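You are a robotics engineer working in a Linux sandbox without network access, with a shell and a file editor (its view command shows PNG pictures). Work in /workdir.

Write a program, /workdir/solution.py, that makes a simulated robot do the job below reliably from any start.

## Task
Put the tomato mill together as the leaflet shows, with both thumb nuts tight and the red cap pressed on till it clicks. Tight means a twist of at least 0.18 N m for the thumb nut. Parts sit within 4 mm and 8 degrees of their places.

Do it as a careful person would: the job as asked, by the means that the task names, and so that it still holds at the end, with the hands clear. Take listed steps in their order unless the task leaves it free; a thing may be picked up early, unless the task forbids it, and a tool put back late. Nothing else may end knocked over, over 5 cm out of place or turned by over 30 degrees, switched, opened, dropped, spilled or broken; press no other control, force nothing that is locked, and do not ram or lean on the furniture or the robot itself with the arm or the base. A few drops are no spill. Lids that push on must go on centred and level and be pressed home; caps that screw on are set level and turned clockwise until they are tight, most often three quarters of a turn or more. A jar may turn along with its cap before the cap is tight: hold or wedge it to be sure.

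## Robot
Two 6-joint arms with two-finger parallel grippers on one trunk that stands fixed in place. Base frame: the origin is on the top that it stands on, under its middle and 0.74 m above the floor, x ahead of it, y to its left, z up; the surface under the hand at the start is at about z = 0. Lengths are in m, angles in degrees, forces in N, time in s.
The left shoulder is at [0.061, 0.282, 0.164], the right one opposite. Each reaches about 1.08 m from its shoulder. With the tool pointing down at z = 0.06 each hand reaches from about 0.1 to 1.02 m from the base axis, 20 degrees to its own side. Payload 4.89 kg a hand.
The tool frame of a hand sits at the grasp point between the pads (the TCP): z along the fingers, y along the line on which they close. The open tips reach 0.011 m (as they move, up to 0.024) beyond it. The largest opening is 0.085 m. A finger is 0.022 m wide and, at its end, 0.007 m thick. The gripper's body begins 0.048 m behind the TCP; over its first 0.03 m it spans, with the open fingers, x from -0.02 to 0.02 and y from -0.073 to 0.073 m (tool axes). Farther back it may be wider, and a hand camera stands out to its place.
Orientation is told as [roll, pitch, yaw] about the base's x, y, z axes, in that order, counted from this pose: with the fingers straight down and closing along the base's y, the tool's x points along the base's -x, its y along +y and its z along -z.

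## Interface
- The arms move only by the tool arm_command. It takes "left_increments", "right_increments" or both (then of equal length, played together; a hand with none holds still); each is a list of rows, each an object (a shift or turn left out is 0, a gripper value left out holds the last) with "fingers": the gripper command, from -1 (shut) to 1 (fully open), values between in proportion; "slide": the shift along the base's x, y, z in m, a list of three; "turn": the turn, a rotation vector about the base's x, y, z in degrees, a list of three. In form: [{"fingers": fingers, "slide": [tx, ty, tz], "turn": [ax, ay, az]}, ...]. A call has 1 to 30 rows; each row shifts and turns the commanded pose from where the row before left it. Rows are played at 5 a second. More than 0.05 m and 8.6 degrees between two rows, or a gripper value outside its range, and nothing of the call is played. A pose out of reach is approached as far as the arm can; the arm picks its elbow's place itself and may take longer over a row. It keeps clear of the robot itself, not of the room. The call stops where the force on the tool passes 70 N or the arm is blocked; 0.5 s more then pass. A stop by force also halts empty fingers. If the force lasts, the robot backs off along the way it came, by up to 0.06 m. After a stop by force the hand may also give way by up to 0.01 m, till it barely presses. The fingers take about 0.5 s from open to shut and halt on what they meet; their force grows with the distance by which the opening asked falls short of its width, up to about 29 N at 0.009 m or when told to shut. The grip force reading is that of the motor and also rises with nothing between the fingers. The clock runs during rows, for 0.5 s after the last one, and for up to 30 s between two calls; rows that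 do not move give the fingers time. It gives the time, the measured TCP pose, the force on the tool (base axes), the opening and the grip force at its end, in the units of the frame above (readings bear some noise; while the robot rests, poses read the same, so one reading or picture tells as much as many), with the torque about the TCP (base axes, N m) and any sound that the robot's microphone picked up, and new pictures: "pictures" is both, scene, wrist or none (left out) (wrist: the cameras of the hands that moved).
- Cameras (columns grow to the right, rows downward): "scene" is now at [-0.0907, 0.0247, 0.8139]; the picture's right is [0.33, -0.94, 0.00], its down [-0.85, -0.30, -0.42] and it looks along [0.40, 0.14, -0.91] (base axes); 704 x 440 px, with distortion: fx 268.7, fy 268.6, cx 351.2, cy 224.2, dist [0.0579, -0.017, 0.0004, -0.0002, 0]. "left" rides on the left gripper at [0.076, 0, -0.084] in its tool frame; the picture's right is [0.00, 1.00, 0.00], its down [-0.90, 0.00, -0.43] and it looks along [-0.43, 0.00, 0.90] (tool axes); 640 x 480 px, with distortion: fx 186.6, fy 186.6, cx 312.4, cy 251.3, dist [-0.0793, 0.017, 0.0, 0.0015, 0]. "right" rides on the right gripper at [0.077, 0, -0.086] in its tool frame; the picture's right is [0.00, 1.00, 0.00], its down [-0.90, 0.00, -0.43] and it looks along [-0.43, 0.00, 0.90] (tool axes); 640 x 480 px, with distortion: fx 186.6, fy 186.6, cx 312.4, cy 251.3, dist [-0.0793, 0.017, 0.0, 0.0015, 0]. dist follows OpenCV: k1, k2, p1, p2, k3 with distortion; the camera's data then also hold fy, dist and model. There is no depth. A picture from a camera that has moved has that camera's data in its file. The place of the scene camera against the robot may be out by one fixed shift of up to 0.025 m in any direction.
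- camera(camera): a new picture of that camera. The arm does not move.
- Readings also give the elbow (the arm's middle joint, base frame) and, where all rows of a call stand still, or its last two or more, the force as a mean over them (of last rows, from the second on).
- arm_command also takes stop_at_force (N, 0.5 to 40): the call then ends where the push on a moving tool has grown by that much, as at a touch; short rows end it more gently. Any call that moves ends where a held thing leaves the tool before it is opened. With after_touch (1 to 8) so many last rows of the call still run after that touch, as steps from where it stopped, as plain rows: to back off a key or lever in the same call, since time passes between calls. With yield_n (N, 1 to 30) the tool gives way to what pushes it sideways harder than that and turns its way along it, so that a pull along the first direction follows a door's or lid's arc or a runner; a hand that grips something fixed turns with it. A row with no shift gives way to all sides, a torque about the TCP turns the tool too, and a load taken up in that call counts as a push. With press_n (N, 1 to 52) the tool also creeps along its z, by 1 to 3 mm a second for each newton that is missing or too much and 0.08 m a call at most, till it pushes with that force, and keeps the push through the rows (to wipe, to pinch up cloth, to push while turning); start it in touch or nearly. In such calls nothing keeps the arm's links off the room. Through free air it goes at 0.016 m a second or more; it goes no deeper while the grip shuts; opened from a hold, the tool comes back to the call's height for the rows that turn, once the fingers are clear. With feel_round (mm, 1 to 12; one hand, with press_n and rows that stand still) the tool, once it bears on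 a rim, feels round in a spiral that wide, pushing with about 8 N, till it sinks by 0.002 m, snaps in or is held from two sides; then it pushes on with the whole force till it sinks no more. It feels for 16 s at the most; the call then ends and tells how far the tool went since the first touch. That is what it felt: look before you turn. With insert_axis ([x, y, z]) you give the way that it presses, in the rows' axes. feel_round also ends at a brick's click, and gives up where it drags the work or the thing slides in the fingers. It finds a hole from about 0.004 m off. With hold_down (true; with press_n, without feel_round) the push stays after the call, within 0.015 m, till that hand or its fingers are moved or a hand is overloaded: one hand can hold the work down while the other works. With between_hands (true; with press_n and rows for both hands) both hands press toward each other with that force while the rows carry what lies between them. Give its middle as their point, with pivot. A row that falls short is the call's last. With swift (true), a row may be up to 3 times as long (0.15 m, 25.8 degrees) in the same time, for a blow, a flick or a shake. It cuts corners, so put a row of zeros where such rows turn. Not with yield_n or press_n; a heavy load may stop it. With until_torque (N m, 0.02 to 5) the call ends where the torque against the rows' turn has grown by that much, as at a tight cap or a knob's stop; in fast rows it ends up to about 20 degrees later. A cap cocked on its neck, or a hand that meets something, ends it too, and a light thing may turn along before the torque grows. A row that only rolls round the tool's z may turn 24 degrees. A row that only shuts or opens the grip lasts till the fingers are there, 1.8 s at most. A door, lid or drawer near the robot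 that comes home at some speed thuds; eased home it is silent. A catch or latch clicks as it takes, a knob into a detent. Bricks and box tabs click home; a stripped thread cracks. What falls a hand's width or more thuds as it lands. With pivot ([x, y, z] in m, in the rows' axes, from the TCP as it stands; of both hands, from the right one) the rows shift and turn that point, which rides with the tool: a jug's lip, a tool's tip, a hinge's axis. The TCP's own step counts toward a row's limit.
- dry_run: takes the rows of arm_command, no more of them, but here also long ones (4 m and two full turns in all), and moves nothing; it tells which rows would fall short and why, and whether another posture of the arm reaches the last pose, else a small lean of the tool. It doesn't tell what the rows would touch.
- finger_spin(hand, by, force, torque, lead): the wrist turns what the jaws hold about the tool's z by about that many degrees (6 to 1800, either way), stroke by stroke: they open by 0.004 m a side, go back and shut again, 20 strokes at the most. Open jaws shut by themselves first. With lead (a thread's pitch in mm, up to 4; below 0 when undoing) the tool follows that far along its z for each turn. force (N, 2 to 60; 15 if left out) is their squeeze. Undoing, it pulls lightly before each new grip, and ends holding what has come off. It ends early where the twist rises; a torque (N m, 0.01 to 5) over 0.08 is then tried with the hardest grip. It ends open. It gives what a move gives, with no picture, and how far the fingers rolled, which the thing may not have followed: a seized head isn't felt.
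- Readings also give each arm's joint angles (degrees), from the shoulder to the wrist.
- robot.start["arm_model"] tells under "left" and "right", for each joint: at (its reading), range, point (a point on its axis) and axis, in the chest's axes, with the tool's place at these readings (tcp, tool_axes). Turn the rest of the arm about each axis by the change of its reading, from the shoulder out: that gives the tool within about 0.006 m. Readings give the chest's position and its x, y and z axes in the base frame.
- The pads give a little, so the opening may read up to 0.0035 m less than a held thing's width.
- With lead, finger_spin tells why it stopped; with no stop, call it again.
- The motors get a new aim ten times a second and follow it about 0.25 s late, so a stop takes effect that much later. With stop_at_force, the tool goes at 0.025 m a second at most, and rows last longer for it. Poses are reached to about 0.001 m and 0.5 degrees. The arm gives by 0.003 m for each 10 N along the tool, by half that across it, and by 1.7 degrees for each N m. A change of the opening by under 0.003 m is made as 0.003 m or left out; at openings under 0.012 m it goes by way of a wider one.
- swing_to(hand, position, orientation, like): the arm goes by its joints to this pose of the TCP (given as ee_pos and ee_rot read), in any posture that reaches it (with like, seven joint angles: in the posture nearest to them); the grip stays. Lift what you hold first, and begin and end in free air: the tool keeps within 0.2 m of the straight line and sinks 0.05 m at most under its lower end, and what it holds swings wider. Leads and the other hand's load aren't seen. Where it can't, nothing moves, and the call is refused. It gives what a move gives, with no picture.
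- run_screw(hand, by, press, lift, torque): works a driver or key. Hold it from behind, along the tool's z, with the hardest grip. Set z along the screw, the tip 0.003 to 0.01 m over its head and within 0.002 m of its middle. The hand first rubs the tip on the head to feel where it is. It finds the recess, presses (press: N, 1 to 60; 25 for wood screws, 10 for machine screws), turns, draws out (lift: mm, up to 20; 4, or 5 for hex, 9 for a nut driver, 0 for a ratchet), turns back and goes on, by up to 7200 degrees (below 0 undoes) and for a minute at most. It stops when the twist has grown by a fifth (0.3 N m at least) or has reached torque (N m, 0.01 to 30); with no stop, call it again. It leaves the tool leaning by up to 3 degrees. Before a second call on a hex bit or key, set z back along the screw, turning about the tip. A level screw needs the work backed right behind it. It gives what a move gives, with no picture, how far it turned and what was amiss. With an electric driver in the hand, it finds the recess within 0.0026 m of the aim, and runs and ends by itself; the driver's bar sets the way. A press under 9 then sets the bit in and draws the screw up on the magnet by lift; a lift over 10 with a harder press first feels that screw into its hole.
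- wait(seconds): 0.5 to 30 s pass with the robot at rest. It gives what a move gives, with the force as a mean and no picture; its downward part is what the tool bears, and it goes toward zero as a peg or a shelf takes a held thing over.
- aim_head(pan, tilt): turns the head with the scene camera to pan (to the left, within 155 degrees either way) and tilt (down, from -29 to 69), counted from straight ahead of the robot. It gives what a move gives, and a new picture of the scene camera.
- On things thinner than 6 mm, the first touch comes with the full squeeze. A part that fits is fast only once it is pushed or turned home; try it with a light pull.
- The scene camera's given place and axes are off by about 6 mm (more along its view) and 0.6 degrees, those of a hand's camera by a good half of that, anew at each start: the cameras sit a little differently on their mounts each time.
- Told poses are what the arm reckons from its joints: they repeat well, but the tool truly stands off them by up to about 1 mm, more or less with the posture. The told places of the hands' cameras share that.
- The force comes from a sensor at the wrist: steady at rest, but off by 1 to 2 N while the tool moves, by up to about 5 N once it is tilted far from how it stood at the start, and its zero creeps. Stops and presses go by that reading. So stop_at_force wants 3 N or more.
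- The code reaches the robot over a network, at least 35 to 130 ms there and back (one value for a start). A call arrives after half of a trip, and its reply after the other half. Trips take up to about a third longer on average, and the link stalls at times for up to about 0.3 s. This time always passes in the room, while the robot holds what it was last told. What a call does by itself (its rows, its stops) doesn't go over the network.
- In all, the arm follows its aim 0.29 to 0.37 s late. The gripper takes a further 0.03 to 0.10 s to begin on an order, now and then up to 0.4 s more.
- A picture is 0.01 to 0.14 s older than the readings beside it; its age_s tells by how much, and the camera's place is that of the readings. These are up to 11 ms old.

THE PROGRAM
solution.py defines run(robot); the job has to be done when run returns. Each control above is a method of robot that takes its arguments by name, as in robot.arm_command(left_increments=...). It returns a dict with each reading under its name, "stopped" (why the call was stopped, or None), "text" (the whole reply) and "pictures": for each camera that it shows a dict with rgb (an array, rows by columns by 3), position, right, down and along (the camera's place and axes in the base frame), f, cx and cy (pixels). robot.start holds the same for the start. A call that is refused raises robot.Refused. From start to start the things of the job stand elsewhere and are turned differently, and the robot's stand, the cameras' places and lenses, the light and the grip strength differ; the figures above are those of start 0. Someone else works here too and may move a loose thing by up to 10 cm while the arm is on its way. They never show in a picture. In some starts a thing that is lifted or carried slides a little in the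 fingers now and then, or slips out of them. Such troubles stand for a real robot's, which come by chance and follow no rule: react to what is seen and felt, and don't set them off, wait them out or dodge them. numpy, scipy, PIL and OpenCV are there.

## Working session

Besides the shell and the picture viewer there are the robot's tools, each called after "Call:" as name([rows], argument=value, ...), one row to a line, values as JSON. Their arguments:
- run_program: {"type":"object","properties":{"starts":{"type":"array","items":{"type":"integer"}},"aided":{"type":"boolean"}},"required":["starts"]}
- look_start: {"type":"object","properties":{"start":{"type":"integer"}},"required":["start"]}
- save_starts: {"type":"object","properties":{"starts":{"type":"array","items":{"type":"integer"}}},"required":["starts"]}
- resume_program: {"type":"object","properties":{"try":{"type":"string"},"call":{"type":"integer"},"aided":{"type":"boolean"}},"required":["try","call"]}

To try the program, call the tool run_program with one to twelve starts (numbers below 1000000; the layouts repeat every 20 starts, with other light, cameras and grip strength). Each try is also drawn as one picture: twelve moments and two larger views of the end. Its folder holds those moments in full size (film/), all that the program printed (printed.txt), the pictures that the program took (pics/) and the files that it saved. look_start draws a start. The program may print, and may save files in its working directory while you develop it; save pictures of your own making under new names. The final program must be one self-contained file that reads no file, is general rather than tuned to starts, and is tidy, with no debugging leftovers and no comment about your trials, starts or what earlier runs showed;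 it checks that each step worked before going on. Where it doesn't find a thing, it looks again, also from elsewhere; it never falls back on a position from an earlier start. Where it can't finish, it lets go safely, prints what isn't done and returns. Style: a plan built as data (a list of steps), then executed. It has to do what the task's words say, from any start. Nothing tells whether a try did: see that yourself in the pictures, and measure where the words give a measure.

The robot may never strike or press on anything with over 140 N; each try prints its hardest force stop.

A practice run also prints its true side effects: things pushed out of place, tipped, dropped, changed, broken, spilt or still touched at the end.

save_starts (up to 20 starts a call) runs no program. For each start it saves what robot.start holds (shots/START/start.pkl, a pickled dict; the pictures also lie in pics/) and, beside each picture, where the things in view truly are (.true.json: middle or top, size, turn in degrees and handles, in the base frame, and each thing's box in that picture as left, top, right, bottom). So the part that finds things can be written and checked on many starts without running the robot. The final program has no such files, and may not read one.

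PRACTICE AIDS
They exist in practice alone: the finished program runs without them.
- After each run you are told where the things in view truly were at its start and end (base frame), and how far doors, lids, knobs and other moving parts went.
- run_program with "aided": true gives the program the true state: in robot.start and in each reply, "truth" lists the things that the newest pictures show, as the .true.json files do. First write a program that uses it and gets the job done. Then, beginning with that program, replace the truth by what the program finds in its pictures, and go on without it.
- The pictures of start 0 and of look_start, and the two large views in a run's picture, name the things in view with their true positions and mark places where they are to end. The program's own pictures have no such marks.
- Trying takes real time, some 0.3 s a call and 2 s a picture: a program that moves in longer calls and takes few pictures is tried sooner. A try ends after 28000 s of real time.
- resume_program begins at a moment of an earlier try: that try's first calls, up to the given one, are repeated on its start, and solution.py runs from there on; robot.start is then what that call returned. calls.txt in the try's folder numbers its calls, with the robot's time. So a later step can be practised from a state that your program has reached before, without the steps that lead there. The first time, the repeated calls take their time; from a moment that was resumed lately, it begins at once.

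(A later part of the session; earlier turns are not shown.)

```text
[65] measure held [ -1.17  -0.18 -28.48] yaw -75.20 tilt 0.2 m0.85 | bowl [339.09  98.94   0.26] yaw -90.10 tilt 0.0 m0.82
   [68 t=169] stopped in row 10 (right hand): touch
[68] let_down True off [0.07 0.   0.26]
[72] inspect sieve dz 3.0 [-0.36 -0.9  72.99] yaw 59.98 tilt 5.0 m0.82 bowl m0.85 t=173
[72] grasp paddle right (0, 0, 54) turn 285 lean 0 cost 0.0
paddle: the right arm has no clear way
paddle: the right arm has no clear way
paddle: the right arm has no clear way
paddle: the right arm has no clear way
paddle: the right arm has no clear way
paddle: the right arm has no clear way
Not done: paddle

start 49: the program ran to its end; ended at 299 s after 128 calls; force stops 0; side effects: none; picture: runs/023_start49/film.png
truly, at the start (base frame, m): sieve plate middle [0.15, 0.288, 0.01], turned -103.0 degrees; mill paddle middle [0.369, 0.504, 0.044], turned 13.0 degrees; coil spring middle [0.306, 0.304, 0.016], turned -91.0 degrees; mill bridge middle [0.331, -0.083, 0.016], turned 17.0 degrees; mill crank middle [0.134, -0.194, 0.023], turned 73.0 degrees; thumb nut middle [0.345, -0.266, 0.008], turned 94.0 degrees; thumb nut middle [0.435, -0.213, 0.008], turned -149.0 degrees; crank cap middle [0.207, 0.441, 0.009], turned -136.0 degrees; leaflet middle [0.654, 0.03, 0.133], turned -103.0 degrees; mill bowl middle [0.34, 0.1, 0.077], turned -90.0 degrees; paddle holder middle [0.435, 0.305, 0.014], turned -90.0 degrees; bridge holder middle [0.331, -0.083, 0.006], turned -73.0 degrees
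truly, at the end (base frame, m): sieve plate middle [0.339, 0.101, 0.08], turned -131.0 degrees; mill paddle middle [0.339, 0.101, 0.12], turned -90.0 degrees; coil spring middle [0.338, 0.101, 0.113], turned -121.0 degrees; mill bridge middle [0.331, -0.083, 0.016], turned 17.0 degrees; mill crank middle [0.134, -0.194, 0.023], turned 73.0 degrees; thumb nut middle [0.345, -0.266, 0.008], turned 94.0 degrees; thumb nut middle [0.435, -0.213, 0.008], turned -149.0 degrees; crank cap middle [0.207, 0.441, 0.009], turned -136.0 degrees; bridge holder middle [0.331, -0.083, 0.006], turned -73.0 degrees; mill bowl middle [0.34, 0.1, 0.077], turned -90.0 degrees; leaflet middle [0.654, 0.03, 0.133], turned -103.0 degrees
e off [-0.15 -0.3   0.44]
[58] inspect sieve dz 0.9 [ 0.27 -1.04 70.94] yaw 59.79 tilt 1.0 m0.79 bowl m0.88 t=144
[58] grasp paddle left (0, 0, 54) turn 30 lean 0 cost 1.5
[65] recheck paddle [375.95 497.36  -0.26] yaw 11.60 tilt 13.3 m0.57
[70] picked paddle opening 12.8 t=176 held [  0.25   0.01 -64.62] yaw -30.11 tilt 0.3
[72] measure held [ -0.46  -0.46 -65.45] yaw -32.35 tilt 0.5 m0.62 | bowl [339.44 100.47  -0.1 ] yaw -90.38 tilt 0.0 m0.83 | onto [-1.28 -0.86 70.97] yaw 59.79 tilt 1.0
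[74] measure held [ -0.41  -0.85 -65.92] yaw -32.49 tilt 0.4 m0.69 | bowl [339.34 100.3   -0.08] yaw -90.33 tilt 0.0 m0.85 | onto [-1.46 -1.67 70.97] yaw 59.79 tilt 1.0
   [76 t=186] stopped in row 14 (left hand): touch
[76] let_down True off [-0.28 -0.43  0.37]
[80] inspect paddle dz 0.6 [-1.17 -1.55 75.14] yaw -0.35 tilt 0.3 m0.68 bowl m0.88 t=190
[80] grasp spring left (0, 0, 21) turn 0 lean 0 cost 0.1
[82] recheck spring [306.23 304.68   0.  ] yaw 0.00 tilt 0.0 m0.87
[87] picked spring opening 21.2 t=201 held [ -0.07   0.04 -35.4 ] yaw 0.20 tilt 0.1
[89] measure held [  0.12  -0.14 -35.4 ] yaw 0.20 tilt 0.1 m0.61 | bowl [339.73 100.1   -0.06] yaw -90.32 tilt 0.0 m0.86 | onto [-1.16 -1.69 75.18] yaw -0.46 tilt 0.4
[91] measure held [  0.27  -0.34 -35.34] yaw 0.20 tilt 0.1 m0.57 | bowl [339.73 100.15   0.15] yaw -90.28 tilt 0.0 m0.85 | onto [-1.   -1.8  75.05] yaw -0.50 tilt 0.4
   [94 t=218] stopped in row 19 (left hand): touch
[94] let_down True off [ 0.11 -0.03 -0.79]
[98] inspect spring dz -2.1 [-0.72 -0.6  95.42] yaw 59.81 tilt 0.0 m0.46 bowl m0.88 t=222
[98] grasp bridge left (0, 0, 4) turn 0 lean 0 cost 3.1
bridge: the left arm has no clear way
[104] search bridge [330.63 -82.07  12.84] yaw 16.59 tilt 0.0 m0.80
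[104] grasp bridge left (0, 0, 4) turn 0 lean 0 cost 3.0
bridge: the left arm has no clear way
[110] search bridge [330.56 -82.11  13.23] yaw 16.58 tilt 0.0 m0.80
[110] grasp bridge left (0, 0, 4) turn 0 lean 0 cost 3.0
bridge: the left arm has no clear way
[116] search bridge [330.56 -82.03  12.97] yaw 16.58 tilt 0.0 m0.78
[116] grasp bridge left (0, 0, 4) turn 0 lean 0 cost 3.0
bridge: the left arm has no clear way
[122] search bridge [330.58 -82.17  13.08] yaw 16.59 tilt 0.0 m0.79
[122] grasp bridge left (0, 0, 4) turn 0 lean 0 cost 2.9
bridge: the left arm has no clear way
[128] search bridge [330.68 -82.06  12.81] yaw 16.60 tilt 0.0 m0.79
[128] grasp bridge left (0, 0, 4) turn 0 lean 0 cost 3.0
bridge: the left arm has no clear way
Not done: bridge

start 50: the program ran to its end; ended at 750 s after 235 calls; force stops 0; side effects: none; picture: runs/023_start50/film.png
truly, at the start (base frame, m): sieve plate middle [0.112, 0.14, 0.01], turned -25.0 degrees; mill paddle middle [0.369, 0.168, 0.051], turned 97.0 degrees; coil spring middle [0.207, 0.254, 0.016], turned 124.0 degrees; mill bridge middle [0.314, -0.226, 0.016], turned 4.0 degrees; mill crank middle [0.112, -0.267, 0.023], turned -97.0 degrees; thumb nut middle [0.468, -0.224, 0.008], turned 12.0 degrees; thumb nut middle [0.354, -0.301, 0.008], turned 35.0 degrees; crank cap middle [0.349, 0.306, 0.009], turned -25.0 degrees; leaflet middle [0.632, -0.172, 0.133], turned -90.0 degrees; mill bowl middle [0.29, -0.05, 0.077], turned -90.0 degrees; paddle holder middle [0.368, 0.202, 0.014], turned -80.0 degrees; bridge holder middle [0.314, -0.226, 0.006], turned -86.0 degrees
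truly, at the end (base frame, m): sieve plate middle [0.29, -0.051, 0.08], turned -23.0 degrees; mill paddle middle [0.29, -0.051, 0.12], turned -89.0 degrees; coil spring middle [0.29, -0.051, 0.113], turned 108.0 degrees; mill bridge middle [0.29, -0.05, 0.134], turned 90.0 degrees; mill crank middle [0.29, -0.086, 0.165], turned -90.0 degrees; thumb nut middle [0.29, 0.052, 0.146], turned 29.0 degrees; thumb nut middle [0.289, -0.152, 0.146], turned 94.0 degrees; crank cap middle [0.29, -0.051, 0.164], turned -26.0 degrees; mill bowl middle [0.29, -0.05, 0.077], turned -90.0 degrees; bridge holder middle [0.314, -0.226, 0.006], turned -86.0 degrees; paddle holder middle [0.368, 0.202, 0.014], turned -80.0 degrees; leaflet middle [0.632, -0.172, 0.133], turned -90.0 degrees
2 t=466] 
   [163 t=467] stopped in row 3 (right hand): touch
   [164 t=476] the right tool went since the first touch: [-0.0004, -0.0005, -0.0022] / stopped in row 5 (right hand): it sank and bears again, or is held from two sides
[164] let_down True off [-0.51 -0.57 -0.5 ]
[168] inspect second nut dz 1.8 [-101.96   -0.43  145.8 ] yaw 119.35 tilt 0.0 m0.65 bowl m0.91 t=480
   [171 t=535] fingers rolled: 800.0 / strokes: 6
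[173] inspect second nut dz 0.4 [-101.93   -0.17  142.14] yaw 119.35 tilt 0.0 m0.61 bowl m0.86 t=536
   [175 t=592] fingers rolled: 800.0 / strokes: 6
[177] inspect second nut dz 0.1 [-101.95   -0.16  139.97] yaw 119.35 tilt 0.0 m0.63 bowl m0.86 t=593
   [179 t=646] fingers rolled: 562.0 / strokes: 6 / stopped: the twist at the wrist rose to the torque asked for
[181] inspect second nut dz 0.6 [-102.02   -0.31  138.99] yaw 119.35 tilt 0.0 m0.56 bowl m0.88 t=648
   [183 t=656] fingers rolled: 30.0 / strokes: 1
[184] grasp crank left (0, 0, 6) turn 0 lean 0 cost 1.6
[192] recheck crank [ 115.23 -233.69    0.  ] yaw -96.81 tilt 0.0 m0.67
[197] picked crank opening 24.1 t=696 held [  0.01  -0.01 -25.6 ] yaw 0.19 tilt 0.3
[199] measure held [  0.11  -0.49 -25.19] yaw 0.22 tilt 0.3 m0.77 | bowl [288.98 -50.36   0.22] yaw -90.54 tilt 0.0 m0.91 | onto [ 0.38 -0.08 74.27] yaw 0.70 tilt 0.3
[201] measure held [ -0.48  -0.49 -24.72] yaw 0.26 tilt 0.3 m0.75 | bowl [288.99 -50.31   0.33] yaw -90.57 tilt 0.0 m0.92 | onto [ 0.55  0.08 74.51] yaw 0.09 tilt 0.5
   [203 t=706] stopped in row 19 (left hand): touch
[203] let_down True off [ 0.57 -0.46  0.15]
[207] inspect crank dz 0.9 [  0.09   0.61 144.07] yaw 0.35 tilt 4.6 m0.67 bowl m0.91 t=710
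[207] grasp cap left (0, 0, 8) turn 0 lean 0 cost 0.0
[209] recheck cap [349.48 305.65  -0.  ] yaw 0.00 tilt 0.0 m0.75
[214] picked cap opening 21.6 t=722 held [ -0.17  -0.01 -27.  ] yaw 0.00 tilt 0.1
[216] measure held [ -0.07   0.33 -27.29] yaw 0.00 tilt 0.1 m0.46 | bowl [288.74 -50.1   -0.03] yaw -90.54 tilt 0.0 m0.86 | onto [ 0.98  0.36 74.53] yaw 0.08 tilt 0.6
[218] measure held [  0.14  -0.13 -27.32] yaw 0.00 tilt 0.1 m0.51 | bowl [289.01 -50.4   -0.14] yaw -90.56 tilt 0.0 m0.87 | onto [ 0.88  0.32 74.5 ] yaw 0.56 tilt 0.8
   [221 t=732] stopped in row 11 (left hand): touch
[221] let_down True off [-0.37 -0.57  0.13]
[225] inspect cap dz 0.1 [  0.67   0.37 156.07] yaw 90.04 tilt 0.0 m0.69 bowl m0.90 t=736
   [231 t=744] stopped in row 9 (left hand): touch
   [232 t=746] heard: snap
The mill is put together.

start 51: the program ran to its end; ended at 903 s after 302 calls; force stops 0; side effects: none; picture: runs/023_start51/film.png
truly, at the start (base frame, m): sieve plate middle [0.154, 0.271, 0.01], turned -163.0 degrees; mill paddle middle [0.507, 0.425, 0.044], turned -101.0 degrees; coil spring middle [0.361, 0.53, 0.016], turned -89.0 degrees; mill bridge middle [0.277, -0.031, 0.016], turned -5.0 degrees; mill crank middle [0.493, 0.082, 0.023], turned 9.0 degrees; thumb nut middle [0.45, -0.163, 0.008], turned 148.0 degrees; thumb nut middle [0.341, -0.133, 0.008], turned 35.0 degrees; crank cap middle [0.243, 0.447, 0.009], turned -142.0 degrees; paddle holder middle [0.404, 0.379, 0.014], turned -114.0 degrees; leaflet middle [0.684, 0.104, 0.133], turned -81.0 degrees; mill bowl middle [0.343, 0.148, 0.077], turned -92.0 degrees
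truly, at the end (base frame, m): sieve plate middle [0.343, 0.147, 0.08], turned 171.0 degrees; mill paddle middle [0.343, 0.147, 0.12], turned -92.0 degrees; mill bridge middle [0.343, 0.147, 0.134], turned -91.0 degrees; mill crank middle [0.341, 0.112, 0.164], turned -92.0 degrees; thumb nut middle [0.345, 0.25, 0.146], turned -169.0 degrees; thumb nut middle [0.34, 0.047, 0.146], turned 33.0 degrees; crank cap middle [0.243, 0.447, 0.009], turned -142.0 degrees; paddle holder middle [0.404, 0.379, 0.014], turned -114.0 degrees; mill bowl middle [0.342, 0.149, 0.077], turned -91.0 degrees
ight (0, 0, 8) turn 75 lean 0 cost 0.0
[248] recheck cap [243.05 448.18   0.  ] yaw 0.00 tilt 0.0 m0.76
   [250 t=806] right hand out of reach, approached as far as the arm can: row 8 (row 8: the arm would meet the robot's body; short by 0.005 m and 0.0 degrees)
cap: the fingers met something at the cap
   [252 t=809] right hand out of reach, approached as far as the arm can: row 6 (row 6: the arm would meet the robot's body; short by 0.011 m and 0.0 degrees)
[259] search cap [242.59 448.31   0.  ] yaw 0.00 tilt 0.0 m0.64
[259] grasp cap right (0, 0, 8) turn 75 lean 0 cost 0.0
[261] recheck cap [242.9  447.86   0.  ] yaw 0.00 tilt 0.0 m0.75
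   [263 t=831] right hand out of reach, approached as far as the arm can: row 7 (row 7: the arm would meet the robot's body; short by 0.005 m and 0.0 degrees)
cap: the fingers met something at the cap
   [265 t=834] right hand out of reach, approached as far as the arm can: row 6 (row 6: the arm would meet the robot's body; short by 0.014 m and 0.0 degrees)
[272] search cap [242.47 448.12   0.  ] yaw 0.00 tilt 0.0 m0.65
[272] grasp cap right (0, 0, 8) turn 75 lean 0 cost 0.0
[274] recheck cap [242.96 448.18   0.  ] yaw 0.00 tilt 0.0 m0.77
   [276 t=855] right hand out of reach, approached as far as the arm can: row 8 (row 8: the arm would meet the robot's body; short by 0.004 m and 0.0 degrees)
cap: the fingers met something at the cap
   [278 t=858] right hand out of reach, approached as far as the arm can: row 6 (row 6: the arm would meet the robot's body; short by 0.014 m and 0.0 degrees)
[285] search cap [242.33 448.21  -0.  ] yaw 0.00 tilt 0.0 m0.65
[285] grasp cap right (0, 0, 8) turn 75 lean 0 cost 0.0
[287] recheck cap [243.12 448.19  -0.  ] yaw 0.00 tilt 0.0 m0.77
   [289 t=878] right hand out of reach, approached as far as the arm can: row 8 (row 8: the arm would meet the robot's body; short by 0.005 m and 0.0 degrees)
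cap: the fingers met something at the cap
   [291 t=882] right hand out of reach, approached as far as the arm can: row 6 (row 6: the arm would meet the robot's body; short by 0.01 m and 0.0 degrees)
[298] search cap [242.28 448.46   0.  ] yaw 0.00 tilt 0.0 m0.64
[298] grasp cap right (0, 0, 8) turn 75 lean 0 cost 0.0
[300] recheck cap [243.21 447.88   0.  ] yaw 0.00 tilt 0.0 m0.77
   [302 t=903] right hand out of reach, approached as far as the arm can: row 10 (row 10: the arm would meet the robot's body; short by 0.005 m and 0.0 degrees)
cap: the fingers met something at the cap
Not done: cap
```

```bash
cd /workdir; for d in runs/023_*; do echo "== $d"; grep -v '^ *\[' $d/printed.txt | cut -c1-200; tail -1 $d/calls.txt; done
```

```text
== runs/023_start40
The mill is put together.
234 749.4 s arm_command
== runs/023_start41
bridge: the right arm has no clear way
bridge: the right arm has no clear way
bridge: the right arm has no clear way
bridge: the right arm has no clear way
bridge: the right arm has no clear way
bridge: the right arm has no clear way
Not done: bridge
122 278.0 s camera
== runs/023_start42
second nut: the bowl is not where it was
second nut: the bowl is not where it was
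second nut: the second nut does not come tight
second nut: the second nut does not come tight
second nut: the second nut does not come tight
second nut: the second nut does not come tight
Not done: second nut
364 1204.7 s camera
== runs/023_start43
first nut: the first nut is not between the fingers
second nut: the bowl is not where it was
second nut: the bowl is not where it was
second nut: the bowl is not where it was
second nut: the bowl is not where it was
second nut: the second nut does not come tight
second nut: the second nut does not come tight
Not done: second nut
341 1186.5 s camera
== runs/023_start44
bridge: it slipped out of the fingers
second nut: the bowl is not where it was
second nut: the bowl is not where it was
second nut: the second nut does not come tight
second nut: the second nut does not come tight
second nut: the second nut does not come tight
cap: the cap does not go home
The mill is put together.
471 1450.6 s arm_command
== runs/023_start45
sieve: the sieve is not between the fingers
sieve: the fingers met something at the sieve
sieve: the fingers met something at the sieve
sieve: the fingers met something at the sieve
sieve: the fingers met something at the sieve
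sieve: the fingers met something at the sieve
Not done: sieve
109 259.2 s arm_command
== runs/023_start46
second nut: the second nut does not come tight
second nut: the second nut does not come tight
second nut: the second nut does not come tight
second nut: the second nut does not come tight
second nut: the second nut does not come tight
second nut: the second nut does not come tight
Not done: second nut
428 1494.0 s camera
== runs/023_start47
bridge: the bridge does not go home
second nut: the bowl is not where it was
second nut: the bowl is not where it was
second nut: the second nut does not come tight
second nut: the second nut does not come tight
second nut: the second nut does not come tight
second nut: the second nut does not come tight
Not done: second nut
421 1410.1 s camera
== runs/023_start48
sieve: the sieve is not between the fingers
paddle: the right arm has no clear way
paddle: the right arm has no clear way
paddle: the right arm has no clear way
paddle: the right arm has no clear way
paddle: the right arm has no clear way
paddle: the right arm has no clear way
Not done: paddle
72 173.3 s camera
== runs/023_start49
bridge: the left arm has no clear way
bridge: the left arm has no clear way
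bridge: the left arm has no clear way
bridge: the left arm has no clear way
bridge: the left arm has no clear way
bridge: the left arm has no clear way
Not done: bridge
128 298.7 s camera
== runs/023_start50
The mill is put together.
235 749.5 s arm_command
== runs/023_start51
second nut: the bowl is not where it was
second nut: the bowl is not where it was
cap: the fingers met something at the cap
cap: the fingers met something at the cap
cap: the fingers met something at the cap
cap: the fingers met something at the cap
cap: the fingers met something at the cap
cap: the fingers met something at the cap
Not done: cap
302 902.7 s arm_command
```

```bash
cd /workdir
for n in 42 47; do echo == $n; awk '/grasp first nut/{f=1} f' runs/023_start$n/printed.txt | cut -c1-190 | head -62; done
```

```text
== 42
[126] grasp first nut left (0, 0, 10.5) turn 300 lean 0 cost 0.0
[128] recheck first nut [ 238.86 -356.31    0.  ] yaw 0.00 tilt 0.0 m0.63
[133] picked first nut opening 24.9 t=263 held [  0.54   0.02 -29.1 ] yaw 59.80 tilt 0.1
[135] measure held [  0.55  -0.63 -28.59] yaw 59.80 tilt 0.1 m0.59 | bowl [339.82   2.84  -0.03] yaw -87.74 tilt 0.0 m0.90
[137] measure held [  0.09  -0.32 -28.2 ] yaw 59.80 tilt 0.1 m0.50 | bowl [339.87   2.87   0.15] yaw -87.63 tilt 0.0 m0.88
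   [140 t=272] stopped in row 10 (left hand): touch
[140] let_down True off [-0.01  0.15  0.65]
[144] inspect first nut dz 0.3 [101.98  -1.31 144.26] yaw 104.27 tilt 0.0 m0.61 bowl m0.90 t=276
   [146 t=330] fingers rolled: 800.0 / strokes: 6
[148] inspect first nut dz -0.0 [102.09   0.3  141.75] yaw 104.27 tilt 0.0 m0.68 bowl m0.91 t=331
   [150 t=386] fingers rolled: 800.0 / strokes: 6
[152] inspect first nut dz 0.5 [101.75   0.11 140.05] yaw 104.27 tilt 0.0 m0.73 bowl m0.91 t=387
   [155 t=437] fingers rolled: 563.0 / strokes: 6 / stopped: the twist at the wrist rose to the torque asked for
[157] inspect first nut dz 0.6 [101.8   -0.72 139.05] yaw 104.27 tilt 0.0 m0.51 bowl m0.83 t=438
   [159 t=452] fingers rolled: 0.0 / strokes: 2 / stopped: the twist at the wrist rose to the torque asked for
[160] grasp second nut left (0, 0, 10.5) turn 315 lean 0 cost 0.0
[162] recheck second nut [ 437.32 -267.24    0.  ] yaw 0.00 tilt 0.0 m0.65
[166] picked second nut opening 23.2 t=462 held [  0.23  -0.02 -29.2 ] yaw 44.80 tilt 0.2
[168] measure held [  0.29  -0.42 -28.64] yaw 44.80 tilt 0.2 m0.68 | bowl [339.54   1.92  -0.1 ] yaw -87.48 tilt 0.0 m0.85
[170] measure held [ -0.44  -0.42 -28.12] yaw 44.80 tilt 0.2 m0.60 | bowl [339.29   1.85  -0.27] yaw -87.79 tilt 0.0 m0.87
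   [173 t=471] stopped in row 4 (left hand): touch
   [174 t=473] 
   [175 t=474] stopped in row 6 (left hand): touch
[175] let_down True off [0.27 0.86 1.45]
[179] inspect second nut dz 0.6 [-102.3    -0.86  144.61] yaw 105.44 tilt 0.0 m0.76 bowl m0.89 t=478
   [182 t=531] fingers rolled: 800.0 / strokes: 6
second nut: the bowl is not where it was
   [189 t=592] fingers rolled: 800.0 / strokes: 6
second nut: the bowl is not where it was
   [197 t=648] fingers rolled: 532.0 / strokes: 6 / stopped: the twist at the wrist rose to the torque asked for
[199] inspect second nut dz -0.8 [-104.12   -1.92  141.7 ] yaw 105.44 tilt 0.0 m0.66 bowl m0.80 t=649
   [201 t=663] fingers rolled: 9.0 / strokes: 2 / stopped: the twist at the wrist rose to the torque asked for
[203] inspect second nut dz -0.6 [-103.84   -1.53  141.08] yaw 105.44 tilt 0.0 m0.64 bowl m0.76 t=664
   [205 t=678] fingers rolled: 0.0 / strokes: 2 / stopped: the twist at the wrist rose to the torque asked for
[207] inspect second nut dz -0.5 [-102.8    -1.69  140.55] yaw 105.44 tilt 0.0 m0.57 bowl m0.86 t=679
   [209 t=694] fingers rolled: 19.0 / strokes: 2 / stopped: the twist at the wrist rose to the torque asked for
[211] inspect second nut dz 0.4 [-103.64   -1.49  140.92] yaw 105.44 tilt 0.0 m0.67 bowl m0.77 t=695
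   [213 t=708] fingers rolled: 19.0 / strokes: 2 / stopped: the twist at the wrist rose to the torque asked for
[215] inspect second nut dz -0.1 [-103.54   -1.65  140.79] yaw 105.44 tilt 0.0 m0.68 bowl m0.75 t=710
   [217 t=723] fingers rolled: 18.0 / strokes: 2 / stopped: the twist at the wrist rose to the torque asked for
[219] inspect second nut dz -0.2 [-103.39   -1.44  140.58] yaw 105.44 tilt 0.0 m0.71 bowl m0.76 t=724
   [221 t=737] fingers rolled: 0.0 / strokes: 2 / stopped: the twist at the wrist rose to the torque asked for
[223] inspect second nut dz -0.1 [-102.84   -1.7   140.5 ] yaw 105.44 tilt 0.0 m0.57 bowl m0.87 t=738
   [225 t=752] fingers rolled: 20.0 / strokes: 2 / stopped: the twist at the wrist rose to the torque asked for
[227] inspect second nut dz -0.2 [-103.4    -1.05  140.29] yaw 105.44 tilt 0.0 m0.68 bowl m0.74 t=754
   [229 t=768] fingers rolled: 20.0 / strokes: 2 / stopped: the twist at the wrist rose to the torque asked for
[231] inspect second nut dz 0.1 [-103.35   -1.31  140.33] yaw 105.44 tilt 0.0 m0.68 bowl m0.75 t=769
second nut: the second nut does not come tight
   [236 t=787] fingers rolled: 18.0 / strokes: 2 / stopped: the twist at the wrist rose to the torque asked for
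[238] inspect second nut dz -1.8 [-104.39   -2.09  142.18] yaw 105.44 tilt 0.0 m0.65 bowl m0.77 t=788
   [240 t=803] fingers rolled: 19.0 / strokes: 2 / stopped: the twist at the wrist rose to the torque asked for
[242] inspect second nut dz -1.3 [-103.56   -1.68  140.86] yaw 105.44 tilt 0.0 m0.67 bowl m0.75 t=804
   [244 t=817] fingers rolled: 0.0 / strokes: 2 / stopped: the twist at the wrist rose to the torque asked for
[246] inspect second nut dz -0.3 [-102.86   -1.81  140.61] yaw 105.44 tilt 0.0 m0.57 bowl m0.86 t=818
   [250 t=834] fingers rolled: 20.0 / strokes: 2 / stopped: the twist at the wrist rose to the torque asked for
[252] inspect second nut dz -0.3 [-103.35   -1.12  140.27] yaw 105.44 tilt 0.0 m0.65 bowl m0.75 t=835
   [254 t=848] fingers rolled: 0.0 / strokes: 2 / stopped: the twist at the wrist rose to the torque asked for
[256] inspect second nut dz -0.1 [-102.79   -1.46  140.22] yaw 105.44 tilt 0.0 m0.57 bowl m0.86 t=849
   [258 t=863] fingers rolled: 20.0 / strokes: 2 / stopped: the twist at the wrist rose to the torque asked for
[260] inspect second nut dz 0.4 [-103.29   -1.43  140.55] yaw 105.44 tilt 0.0 m0.70 bowl m0.74 t=864
   [262 t=878] fingers rolled: 0.0 / strokes: 2 / stopped: the twist at the wrist rose to the torque asked for
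[264] inspect second nut dz 0.0 [-102.88   -1.72  140.56] yaw 105.44 tilt 0.0 m0.56 bowl m0.87 t=879
== 47
[184] grasp first nut left (0, 0, 10.5) turn 315 lean 0 cost 0.0
[186] recheck first nut [ 518.12 -351.68    0.  ] yaw 0.00 tilt 0.0 m0.47
[191] picked first nut opening 23.5 t=444 held [  0.37  -0.02 -28.3 ] yaw 45.00 tilt 0.1
[193] measure held [  0.67  -0.49 -27.74] yaw 45.00 tilt 0.1 m0.49 | bowl [339.91   0.68   0.4 ] yaw -89.89 tilt 0.0 m0.88
[195] measure held [  0.53  -0.69 -27.37] yaw 45.00 tilt 0.1 m0.47 | bowl [339.9    0.56   0.41] yaw -89.77 tilt 0.0 m0.84
   [198 t=454] stopped in row 10 (left hand): touch
[198] let_down True off [ 0.16 -0.43  0.52]
[202] inspect first nut dz -1.1 [102.81  -0.01 142.85] yaw 90.04 tilt 0.0 m0.42 bowl m0.89 t=458
   [204 t=512] fingers rolled: 800.0 / strokes: 6
[206] inspect first nut dz 0.8 [102.02   1.25 142.63] yaw 90.04 tilt 0.0 m0.64 bowl m0.86 t=513
   [209 t=570] fingers rolled: 800.0 / strokes: 6
[211] inspect first nut dz 0.9 [101.4    1.65 141.34] yaw 90.04 tilt 0.0 m0.65 bowl m0.87 t=571
   [214 t=625] fingers rolled: 560.0 / strokes: 6 / stopped: the twist at the wrist rose to the torque asked for
[216] inspect first nut dz -0.3 [102.12  -1.56 139.45] yaw 90.04 tilt 0.0 m0.46 bowl m0.75 t=626
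   [219 t=641] fingers rolled: 0.0 / strokes: 2 / stopped: the twist at the wrist rose to the torque asked for
[221] inspect first nut dz -0.4 [101.39  -0.63 139.09] yaw 90.04 tilt 0.0 m0.44 bowl m0.77 t=642
   [223 t=656] fingers rolled: 7.0 / strokes: 2 / stopped: the twist at the wrist rose to the torque asked for
[224] grasp second nut left (0, 0, 10.5) turn 300 lean 0 cost 0.0
[226] recheck second nut [ 441.18 -366.37    0.  ] yaw 0.00 tilt 0.0 m0.45
[230] picked second nut opening 24.5 t=668 held [  0.15   0.   -28.3 ] yaw 60.10 tilt 0.1
[232] measure held [  0.19  -0.57 -28.11] yaw 60.10 tilt 0.1 m0.53 | bowl [339.42  -1.11  -1.48] yaw -89.94 tilt 0.0 m0.82
[234] measure held [  0.56  -0.61 -28.02] yaw 60.10 tilt 0.1 m0.46 | bowl [339.66  -0.44  -0.68] yaw -89.91 tilt 0.0 m0.83
   [237 t=678] stopped in row 9 (left hand): touch
[237] let_down True off [-0.15 -0.14  1.46]
[241] inspect second nut dz -0.8 [-101.87   -0.05  143.23] yaw 120.00 tilt 0.0 m0.44 bowl m0.86 t=682
   [243 t=735] fingers rolled: 800.0 / strokes: 6
second nut: the bowl is not where it was
   [249 t=797] fingers rolled: 800.0 / strokes: 6
second nut: the bowl is not where it was
   [255 t=852] fingers rolled: 529.0 / strokes: 6 / stopped: the twist at the wrist rose to the torque asked for
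[257] inspect second nut dz -1.0 [-103.28   -2.3   141.49] yaw 120.00 tilt 0.0 m0.46 bowl m0.87 t=853
   [260 t=868] fingers rolled: 7.0 / strokes: 2 / stopped: the twist at the wrist rose to the torque asked for
[262] inspect second nut dz -0.7 [-103.15   -2.07  140.79] yaw 120.00 tilt 0.0 m0.48 bowl m0.85 t=869
   [265 t=884] fingers rolled: 8.0 / strokes: 2 / stopped: the twist at the wrist rose to the torque asked for
[267] inspect second nut dz 0.0 [-103.23   -1.65  140.77] yaw 120.00 tilt 0.0 m0.50 bowl m0.83 t=885
   [271 t=901] fingers rolled: 8.0 / strokes: 2 / stopped: the twist at the wrist rose to the torque asked for
[273] inspect second nut dz 0.4 [-103.36   -1.71  141.12] yaw 120.00 tilt 0.0 m0.49 bowl m0.82 t=902
   [275 t=916] fingers rolled: 7.0 / strokes: 2 / stopped: the twist at the wrist rose to the torque asked for
[277] inspect second nut dz 0.1 [-103.53   -1.69  141.24] yaw 120.00 tilt 0.0 m0.49 bowl m0.79 t=917
   [279 t=932] fingers rolled: 16.0 / strokes: 2 / stopped: the twist at the wrist rose to the torque asked for
[281] inspect second nut dz -0.0 [-103.47   -1.6   141.19] yaw 120.00 tilt 0.0 m0.48 bowl m0.79 t=933
   [283 t=947] fingers rolled: 7.0 / strokes: 2 / stopped: the twist at the wrist rose to the torque asked for
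[285] inspect second nut dz -0.3 [-103.39   -1.74  140.86] yaw 120.00 tilt 0.0 m0.50 bowl m0.84 t=948
   [288 t=963] fingers rolled: 8.0 / strokes: 2 / stopped: the twist at the wrist rose to the torque asked for
[290] inspect second nut dz 0.2 [-103.5    -1.7   141.06] yaw 120.00 tilt 0.0 m0.49 bowl m0.82 t=964
   [292 t=978] fingers rolled: 5.0 / strokes: 2 / stopped: the twist at the wrist rose to the torque asked for
[294] inspect second nut dz -0.9 [-102.89   -1.78  140.18] yaw 120.00 tilt 0.0 m0.48 bowl m0.89 t=979
second nut: the second nut does not come tight
   [298 t=996] fingers rolled: 7.0 / strokes: 2 / stopped: the twist at the wrist rose to the torque asked for
[300] inspect second nut dz -1.4 [-104.35   -2.58  142.57] yaw 120.00 tilt 0.0 m0.49 bowl m0.84 t=997
   [302 t=1011] fingers rolled: 7.0 / strokes: 2 / stopped: the twist at the wrist rose to the torque asked for
[304] inspect second nut dz -0.7 [-103.83   -2.06  141.88] yaw 120.00 tilt 0.0 m0.48 bowl m0.83 t=1012
   [307 t=1027] fingers rolled: 8.0 / strokes: 2 / stopped: the twist at the wrist rose to the torque asked for
[309] inspect second nut dz -0.4 [-103.66   -1.58  141.43] yaw 120.00 tilt 0.0 m0.49 bowl m0.79 t=1028
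   [312 t=1044] fingers rolled: 7.0 / strokes: 2 / stopped: the twist at the wrist rose to the torque asked for
[314] inspect second nut dz -0.2 [-103.55   -1.65  141.25] yaw 120.00 tilt 0.0 m0.48 bowl m0.81 t=1045
   [316 t=1058] fingers rolled: 5.0 / strokes: 2 / stopped: the twist at the wrist rose to the torque asked for
[318] inspect second nut dz -0.8 [-102.96   -1.88  140.4 ] yaw 120.00 tilt 0.0 m0.48 bowl m0.89 t=1060
   [322 t=1076] fingers rolled: 7.0 / strokes: 2 / stopped: the twist at the wrist rose to the torque asked for
[324] inspect second nut dz -0.3 [-102.94   -1.53  140.07] yaw 120.00 tilt 0.0 m0.49 bowl m0.86 t=1077
   [326 t=1091] fingers rolled: 8.0 / strokes: 2 / stopped: the twist at the wrist rose to the torque asked for
[328] inspect second nut dz 0.5 [-103.28   -1.35  140.51] yaw 120.00 tilt 0.0 m0.50 bowl m0.83 t=1092
```

```bash
cd /workdir; ls; wc -l src/*.py dev/*.py; cat dev/build.sh dev/mk.sh; cat src/a_head.py src/b_kin.py
```

```text
dev
pics
runs
shots
solution.py
src
start0
v
    76 src/a_head.py
    86 src/b_kin.py
   208 src/c_shapes.py
   208 src/d_view.py
   128 src/d_zfind.py
   219 src/e_arm.py
   138 src/f_cell.py
   396 src/g_job.py
    78 dev/base.py
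    38 dev/chk.py
    73 dev/data.py
    55 dev/hook.py
   156 dev/kin.py
    33 dev/m1.py
    12 dev/m2.py
    26 dev/m3.py
    42 dev/m4.py
    80 dev/meas.py
  1459 dev/sol.py
    11 dev/t_cal.py
    24 dev/t_col.py
    19 dev/t_find.py
    15 dev/t_fit.py
    24 dev/t_geo.py
    15 dev/t_legs.py
    13 dev/t_mask.py
    11 dev/t_mast.py
    13 dev/t_plan.py
    20 dev/t_why.py
    15 dev/v_run.py
    28 dev/vz.py
    12 dev/x_cap.py
    10 dev/x_crank.py
    13 dev/x_mast.py
     8 dev/x_noise.py
    10 dev/x_nut.py
  3772 total
#!/bin/bash
cd /workdir && cat src/[a-z]_*.py > ${1:-dev/sol.py}
#!/bin/bash
# dev build: sources + hooks (+ optional extra file)
cd /workdir && dev/build.sh && cat dev/sol.py dev/hook.py $1 > solution.py && python3 -c "import ast;ast.parse(open('solution.py').read())"
import heapq
from dataclasses import dataclass, replace
from functools import cached_property

import cv2
import numpy as np
from scipy.ndimage import gaussian_filter1d
from scipy.spatial.transform import Rotation

UP = np.array([0.0, 0.0, 1.0])
FINGERS_DOWN = np.diag([-1.0, 1.0, -1.0])


class Trouble(Exception):
    """Something did not go as meant; the step may be tried again."""


def unit(v):
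    return v / (np.linalg.norm(v, axis=-1, keepdims=True) + 1e-12)


def wrap(degrees):
    return (degrees + 180.0) % 360.0 - 180.0


def spin(axis, degrees):
    return Rotation.from_rotvec(np.asarray(axis, float) * degrees, degrees=True).as_matrix()


def pose(position=(0, 0, 0), axes=np.eye(3)):
    frame = np.eye(4)
    frame[:3, :3], frame[:3, 3] = axes, position
    return frame


def shifted(frame, by):
    return pose(frame[:3, 3] + by, frame[:3, :3])


def raised(frame, by):
    return shifted(frame, UP * by)


def carry(frame, points):
    """Points given in a frame, in the frame's parent."""
    return np.asarray(points) @ frame[:3, :3].T + frame[:3, 3]


def inverse(frame):
    return np.linalg.inv(frame)


def turn_between(a, b):
    """Rotation vector in degrees, base axes, from frame a to frame b."""
    return Rotation.from_matrix(b[:3, :3] @ a[:3, :3].T).as_rotvec(degrees=True)


def yaw_of(frame):
    """The frame's turn about the vertical, once its tilt is taken out."""
    return np.degrees(np.arctan2(frame[1, 0] - frame[0, 1], frame[0, 0] + frame[1, 1]))


def tilt_of(frame):
    return np.degrees(np.arccos(np.clip(frame[2, 2], -1, 1)))


def tool_axes(yaw, lean=0.0):
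    """Fingers down, the camera looking toward yaw; a lean tips the wrist back, to the camera's side."""
    return spin(UP, yaw) @ spin((0, 1, 0), -lean) @ FINGERS_DOWN


def straight(a, b, step=0.04, angle=8.0):
    """Poses along the straight way from a to b, one for each row."""
    slide, turn = b[:3, 3] - a[:3, 3], turn_between(a, b)
    rows = max(1, int(np.ceil(max(np.linalg.norm(slide) / step, np.linalg.norm(turn) / angle))))
    return [pose(a[:3, 3] + slide * t, spin(turn, t) @ a[:3, :3]) for t in np.arange(1, rows + 1) / rows]


# ---------------------------------------------------------------- the robot's own shape

UPPER_ARM, FOREARM, WRIST_LINK, TOOL_LENGTH = 0.425, 0.392, 0.100, 0.242
SHOULDER_OFFSET, FOREARM_OFFSET, TOOL_OFFSET = 0.138, 0.007, 0.134
CAMERA_AT = np.array([0.076, 0.0, -0.084])
WIDEST = 0.085


def tip_reach(opening):
    """How far the finger tips reach beyond the TCP."""
    return np.interp(opening, [0.017, 0.025, 0.034, 0.055, 0.085], [0.0242, 0.0239, 0.0231, 0.020, 0.011])


def beads(a, b, radius, count):
    """A row of balls (x, y, z, radius) from a to b; a and b may be stacks of points."""
    a, b = np.asarray(a, float), np.asarray(b, float)
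    centres = a[..., None, :] + (b - a)[..., None, :] * np.linspace(0, 1, count)[:, None]
    return np.concatenate([centres, np.full(centres.shape[:-1] + (1,), radius)], -1)


def hand_balls(opening):
    """The gripper and its camera as balls in the tool frame."""
    tip, half = tip_reach(opening), opening / 2
    balls = [beads((0, 0, -0.095), (0, 0, -0.16), 0.041, 4),
             beads((0, -0.012, -0.072), (0, 0.012, -0.072), 0.028, 2),
             beads((0.05, 0, -0.105), CAMERA_AT + (0.004, 0, -0.01), 0.027, 2)]
    for side in (-1, 1):
        for x in (-0.008, 0, 0.008):
            balls.append(beads((x, side * (half + 0.0035), tip - 0.0036), (x, side * (half + 0.0035), tip - 0.036), 0.0037, 6))
        balls.append(beads((0, side * (half + 0.006), tip - 0.014), (0, side * (half + 0.007), tip - 0.032), 0.007, 3))
        balls.append(beads((0, side * (half + 0.016), tip - 0.046), (0, side * (0.042 + half * 0.35), -0.07), 0.017, 4))
    return np.vstack(balls)


def gap(balls, others):
    """The least gap between each stack of balls and a set of other balls."""
    apart = np.linalg.norm(balls[..., :, None, :3] - others[..., None, :, :3], axis=-1)
    return (apart - balls[..., :, None, 3] - others[..., None, :, 3]).min(axis=(-1, -2))


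class Linkage:
    """Where an arm's links lie for given tool poses, in the elbow-up posture that it starts in."""

    MAST = np.vstack([beads((0, 0, 0.01), (0, 0, 0.04), 0.06, 2), beads((0.055, 0, 0.085), (-0.09, 0, 0.085), 0.04, 5),
                      beads((-0.012, 0, 0.12), (-0.143, 0, 0.7), 0.03, 20)])

    def __init__(self, side, start):
        self.sign = 1 if side == "left" else -1
        self.hub = np.add(start["chest position"], start["arm_model"][side]["point"][0])
        self.column = np.vstack([beads(self.hub * (1, 1, 0) + UP * 0.02, self.hub * (1, 1, 0) + UP * 0.05, 0.076, 2),
                                 beads(self.hub - UP * 0.07, self.hub + UP * 0.02, 0.061, 3)])

    def bearing(self, point):
        """Direction of the arm's plane, in degrees, with the wrist over a point."""
        dx, dy = point[..., 0] - self.hub[0], point[..., 1] - self.hub[1]
        aside = np.arcsin(np.minimum(TOOL_OFFSET / np.hypot(dx, dy), 1))
        return np.degrees(np.arctan2(dy, dx) + self.sign * aside)

    def solve(self, tools):
        """For a stack of tool poses: within the joints' ranges, shoulder and upper arm balls, lower arm balls."""
        along = tools[:, :3, 2]
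        wrist = tools[:, :3, 3] - along * TOOL_LENGTH
        bearing = np.radians(self.bearing(wrist))
        out = np.stack([np.cos(bearing), np.sin(bearing), 0 * bearing], 1)
        inward = np.cross(out, UP) * self.sign
        link = unit(np.cross(inward, along)) * self.sign
        knuckle = wrist - link * WRIST_LINK
        ahead, high = ((knuckle - self.hub) * out).sum(1), knuckle[:, 2] - self.hub[2]
        span = np.hypot(ahead, high)
        cosine = (UPPER_ARM ** 2 + span ** 2 - FOREARM ** 2) / (2 * UPPER_ARM * span)
        rise = np.arctan2(high, ahead) + np.arccos(np.clip(cosine, -1, 1))
        elbow = self.hub + UPPER_ARM * (out * np.cos(rise)[:, None] + UP * np.sin(rise)[:, None])
        roll = np.degrees(np.arccos(np.clip(-(tools[:, :3, 0] * link).sum(1), -1, 1)))
        ok = ((span > 0.135) & (span < UPPER_ARM + FOREARM - 0.012) & (ahead > 0.03) & (roll < 168)
              & (np.abs(np.degrees(bearing)) < 168))
        near = knuckle - inward * (TOOL_OFFSET - FOREARM_OFFSET)
        upper = np.concatenate([beads(self.hub + inward * 0.04, self.hub + inward * 0.155, 0.061, 4),
                                beads(self.hub + inward * SHOULDER_OFFSET, elbow + inward * SHOULDER_OFFSET, 0.052, 12),
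                                beads(elbow + inward * 0.02, elbow + inward * 0.15, 0.058, 4)], 1)
        lower = np.concatenate([beads(elbow + inward * FOREARM_OFFSET, near, 0.04, 11),
                                beads(near - inward * 0.02, knuckle, 0.042, 5),
                                beads(knuckle - link * 0.02, wrist, 0.042, 4),
                                beads(wrist - along * 0.025, wrist + along * 0.07, 0.042, 4)], 1)
        return ok, upper, lower
```

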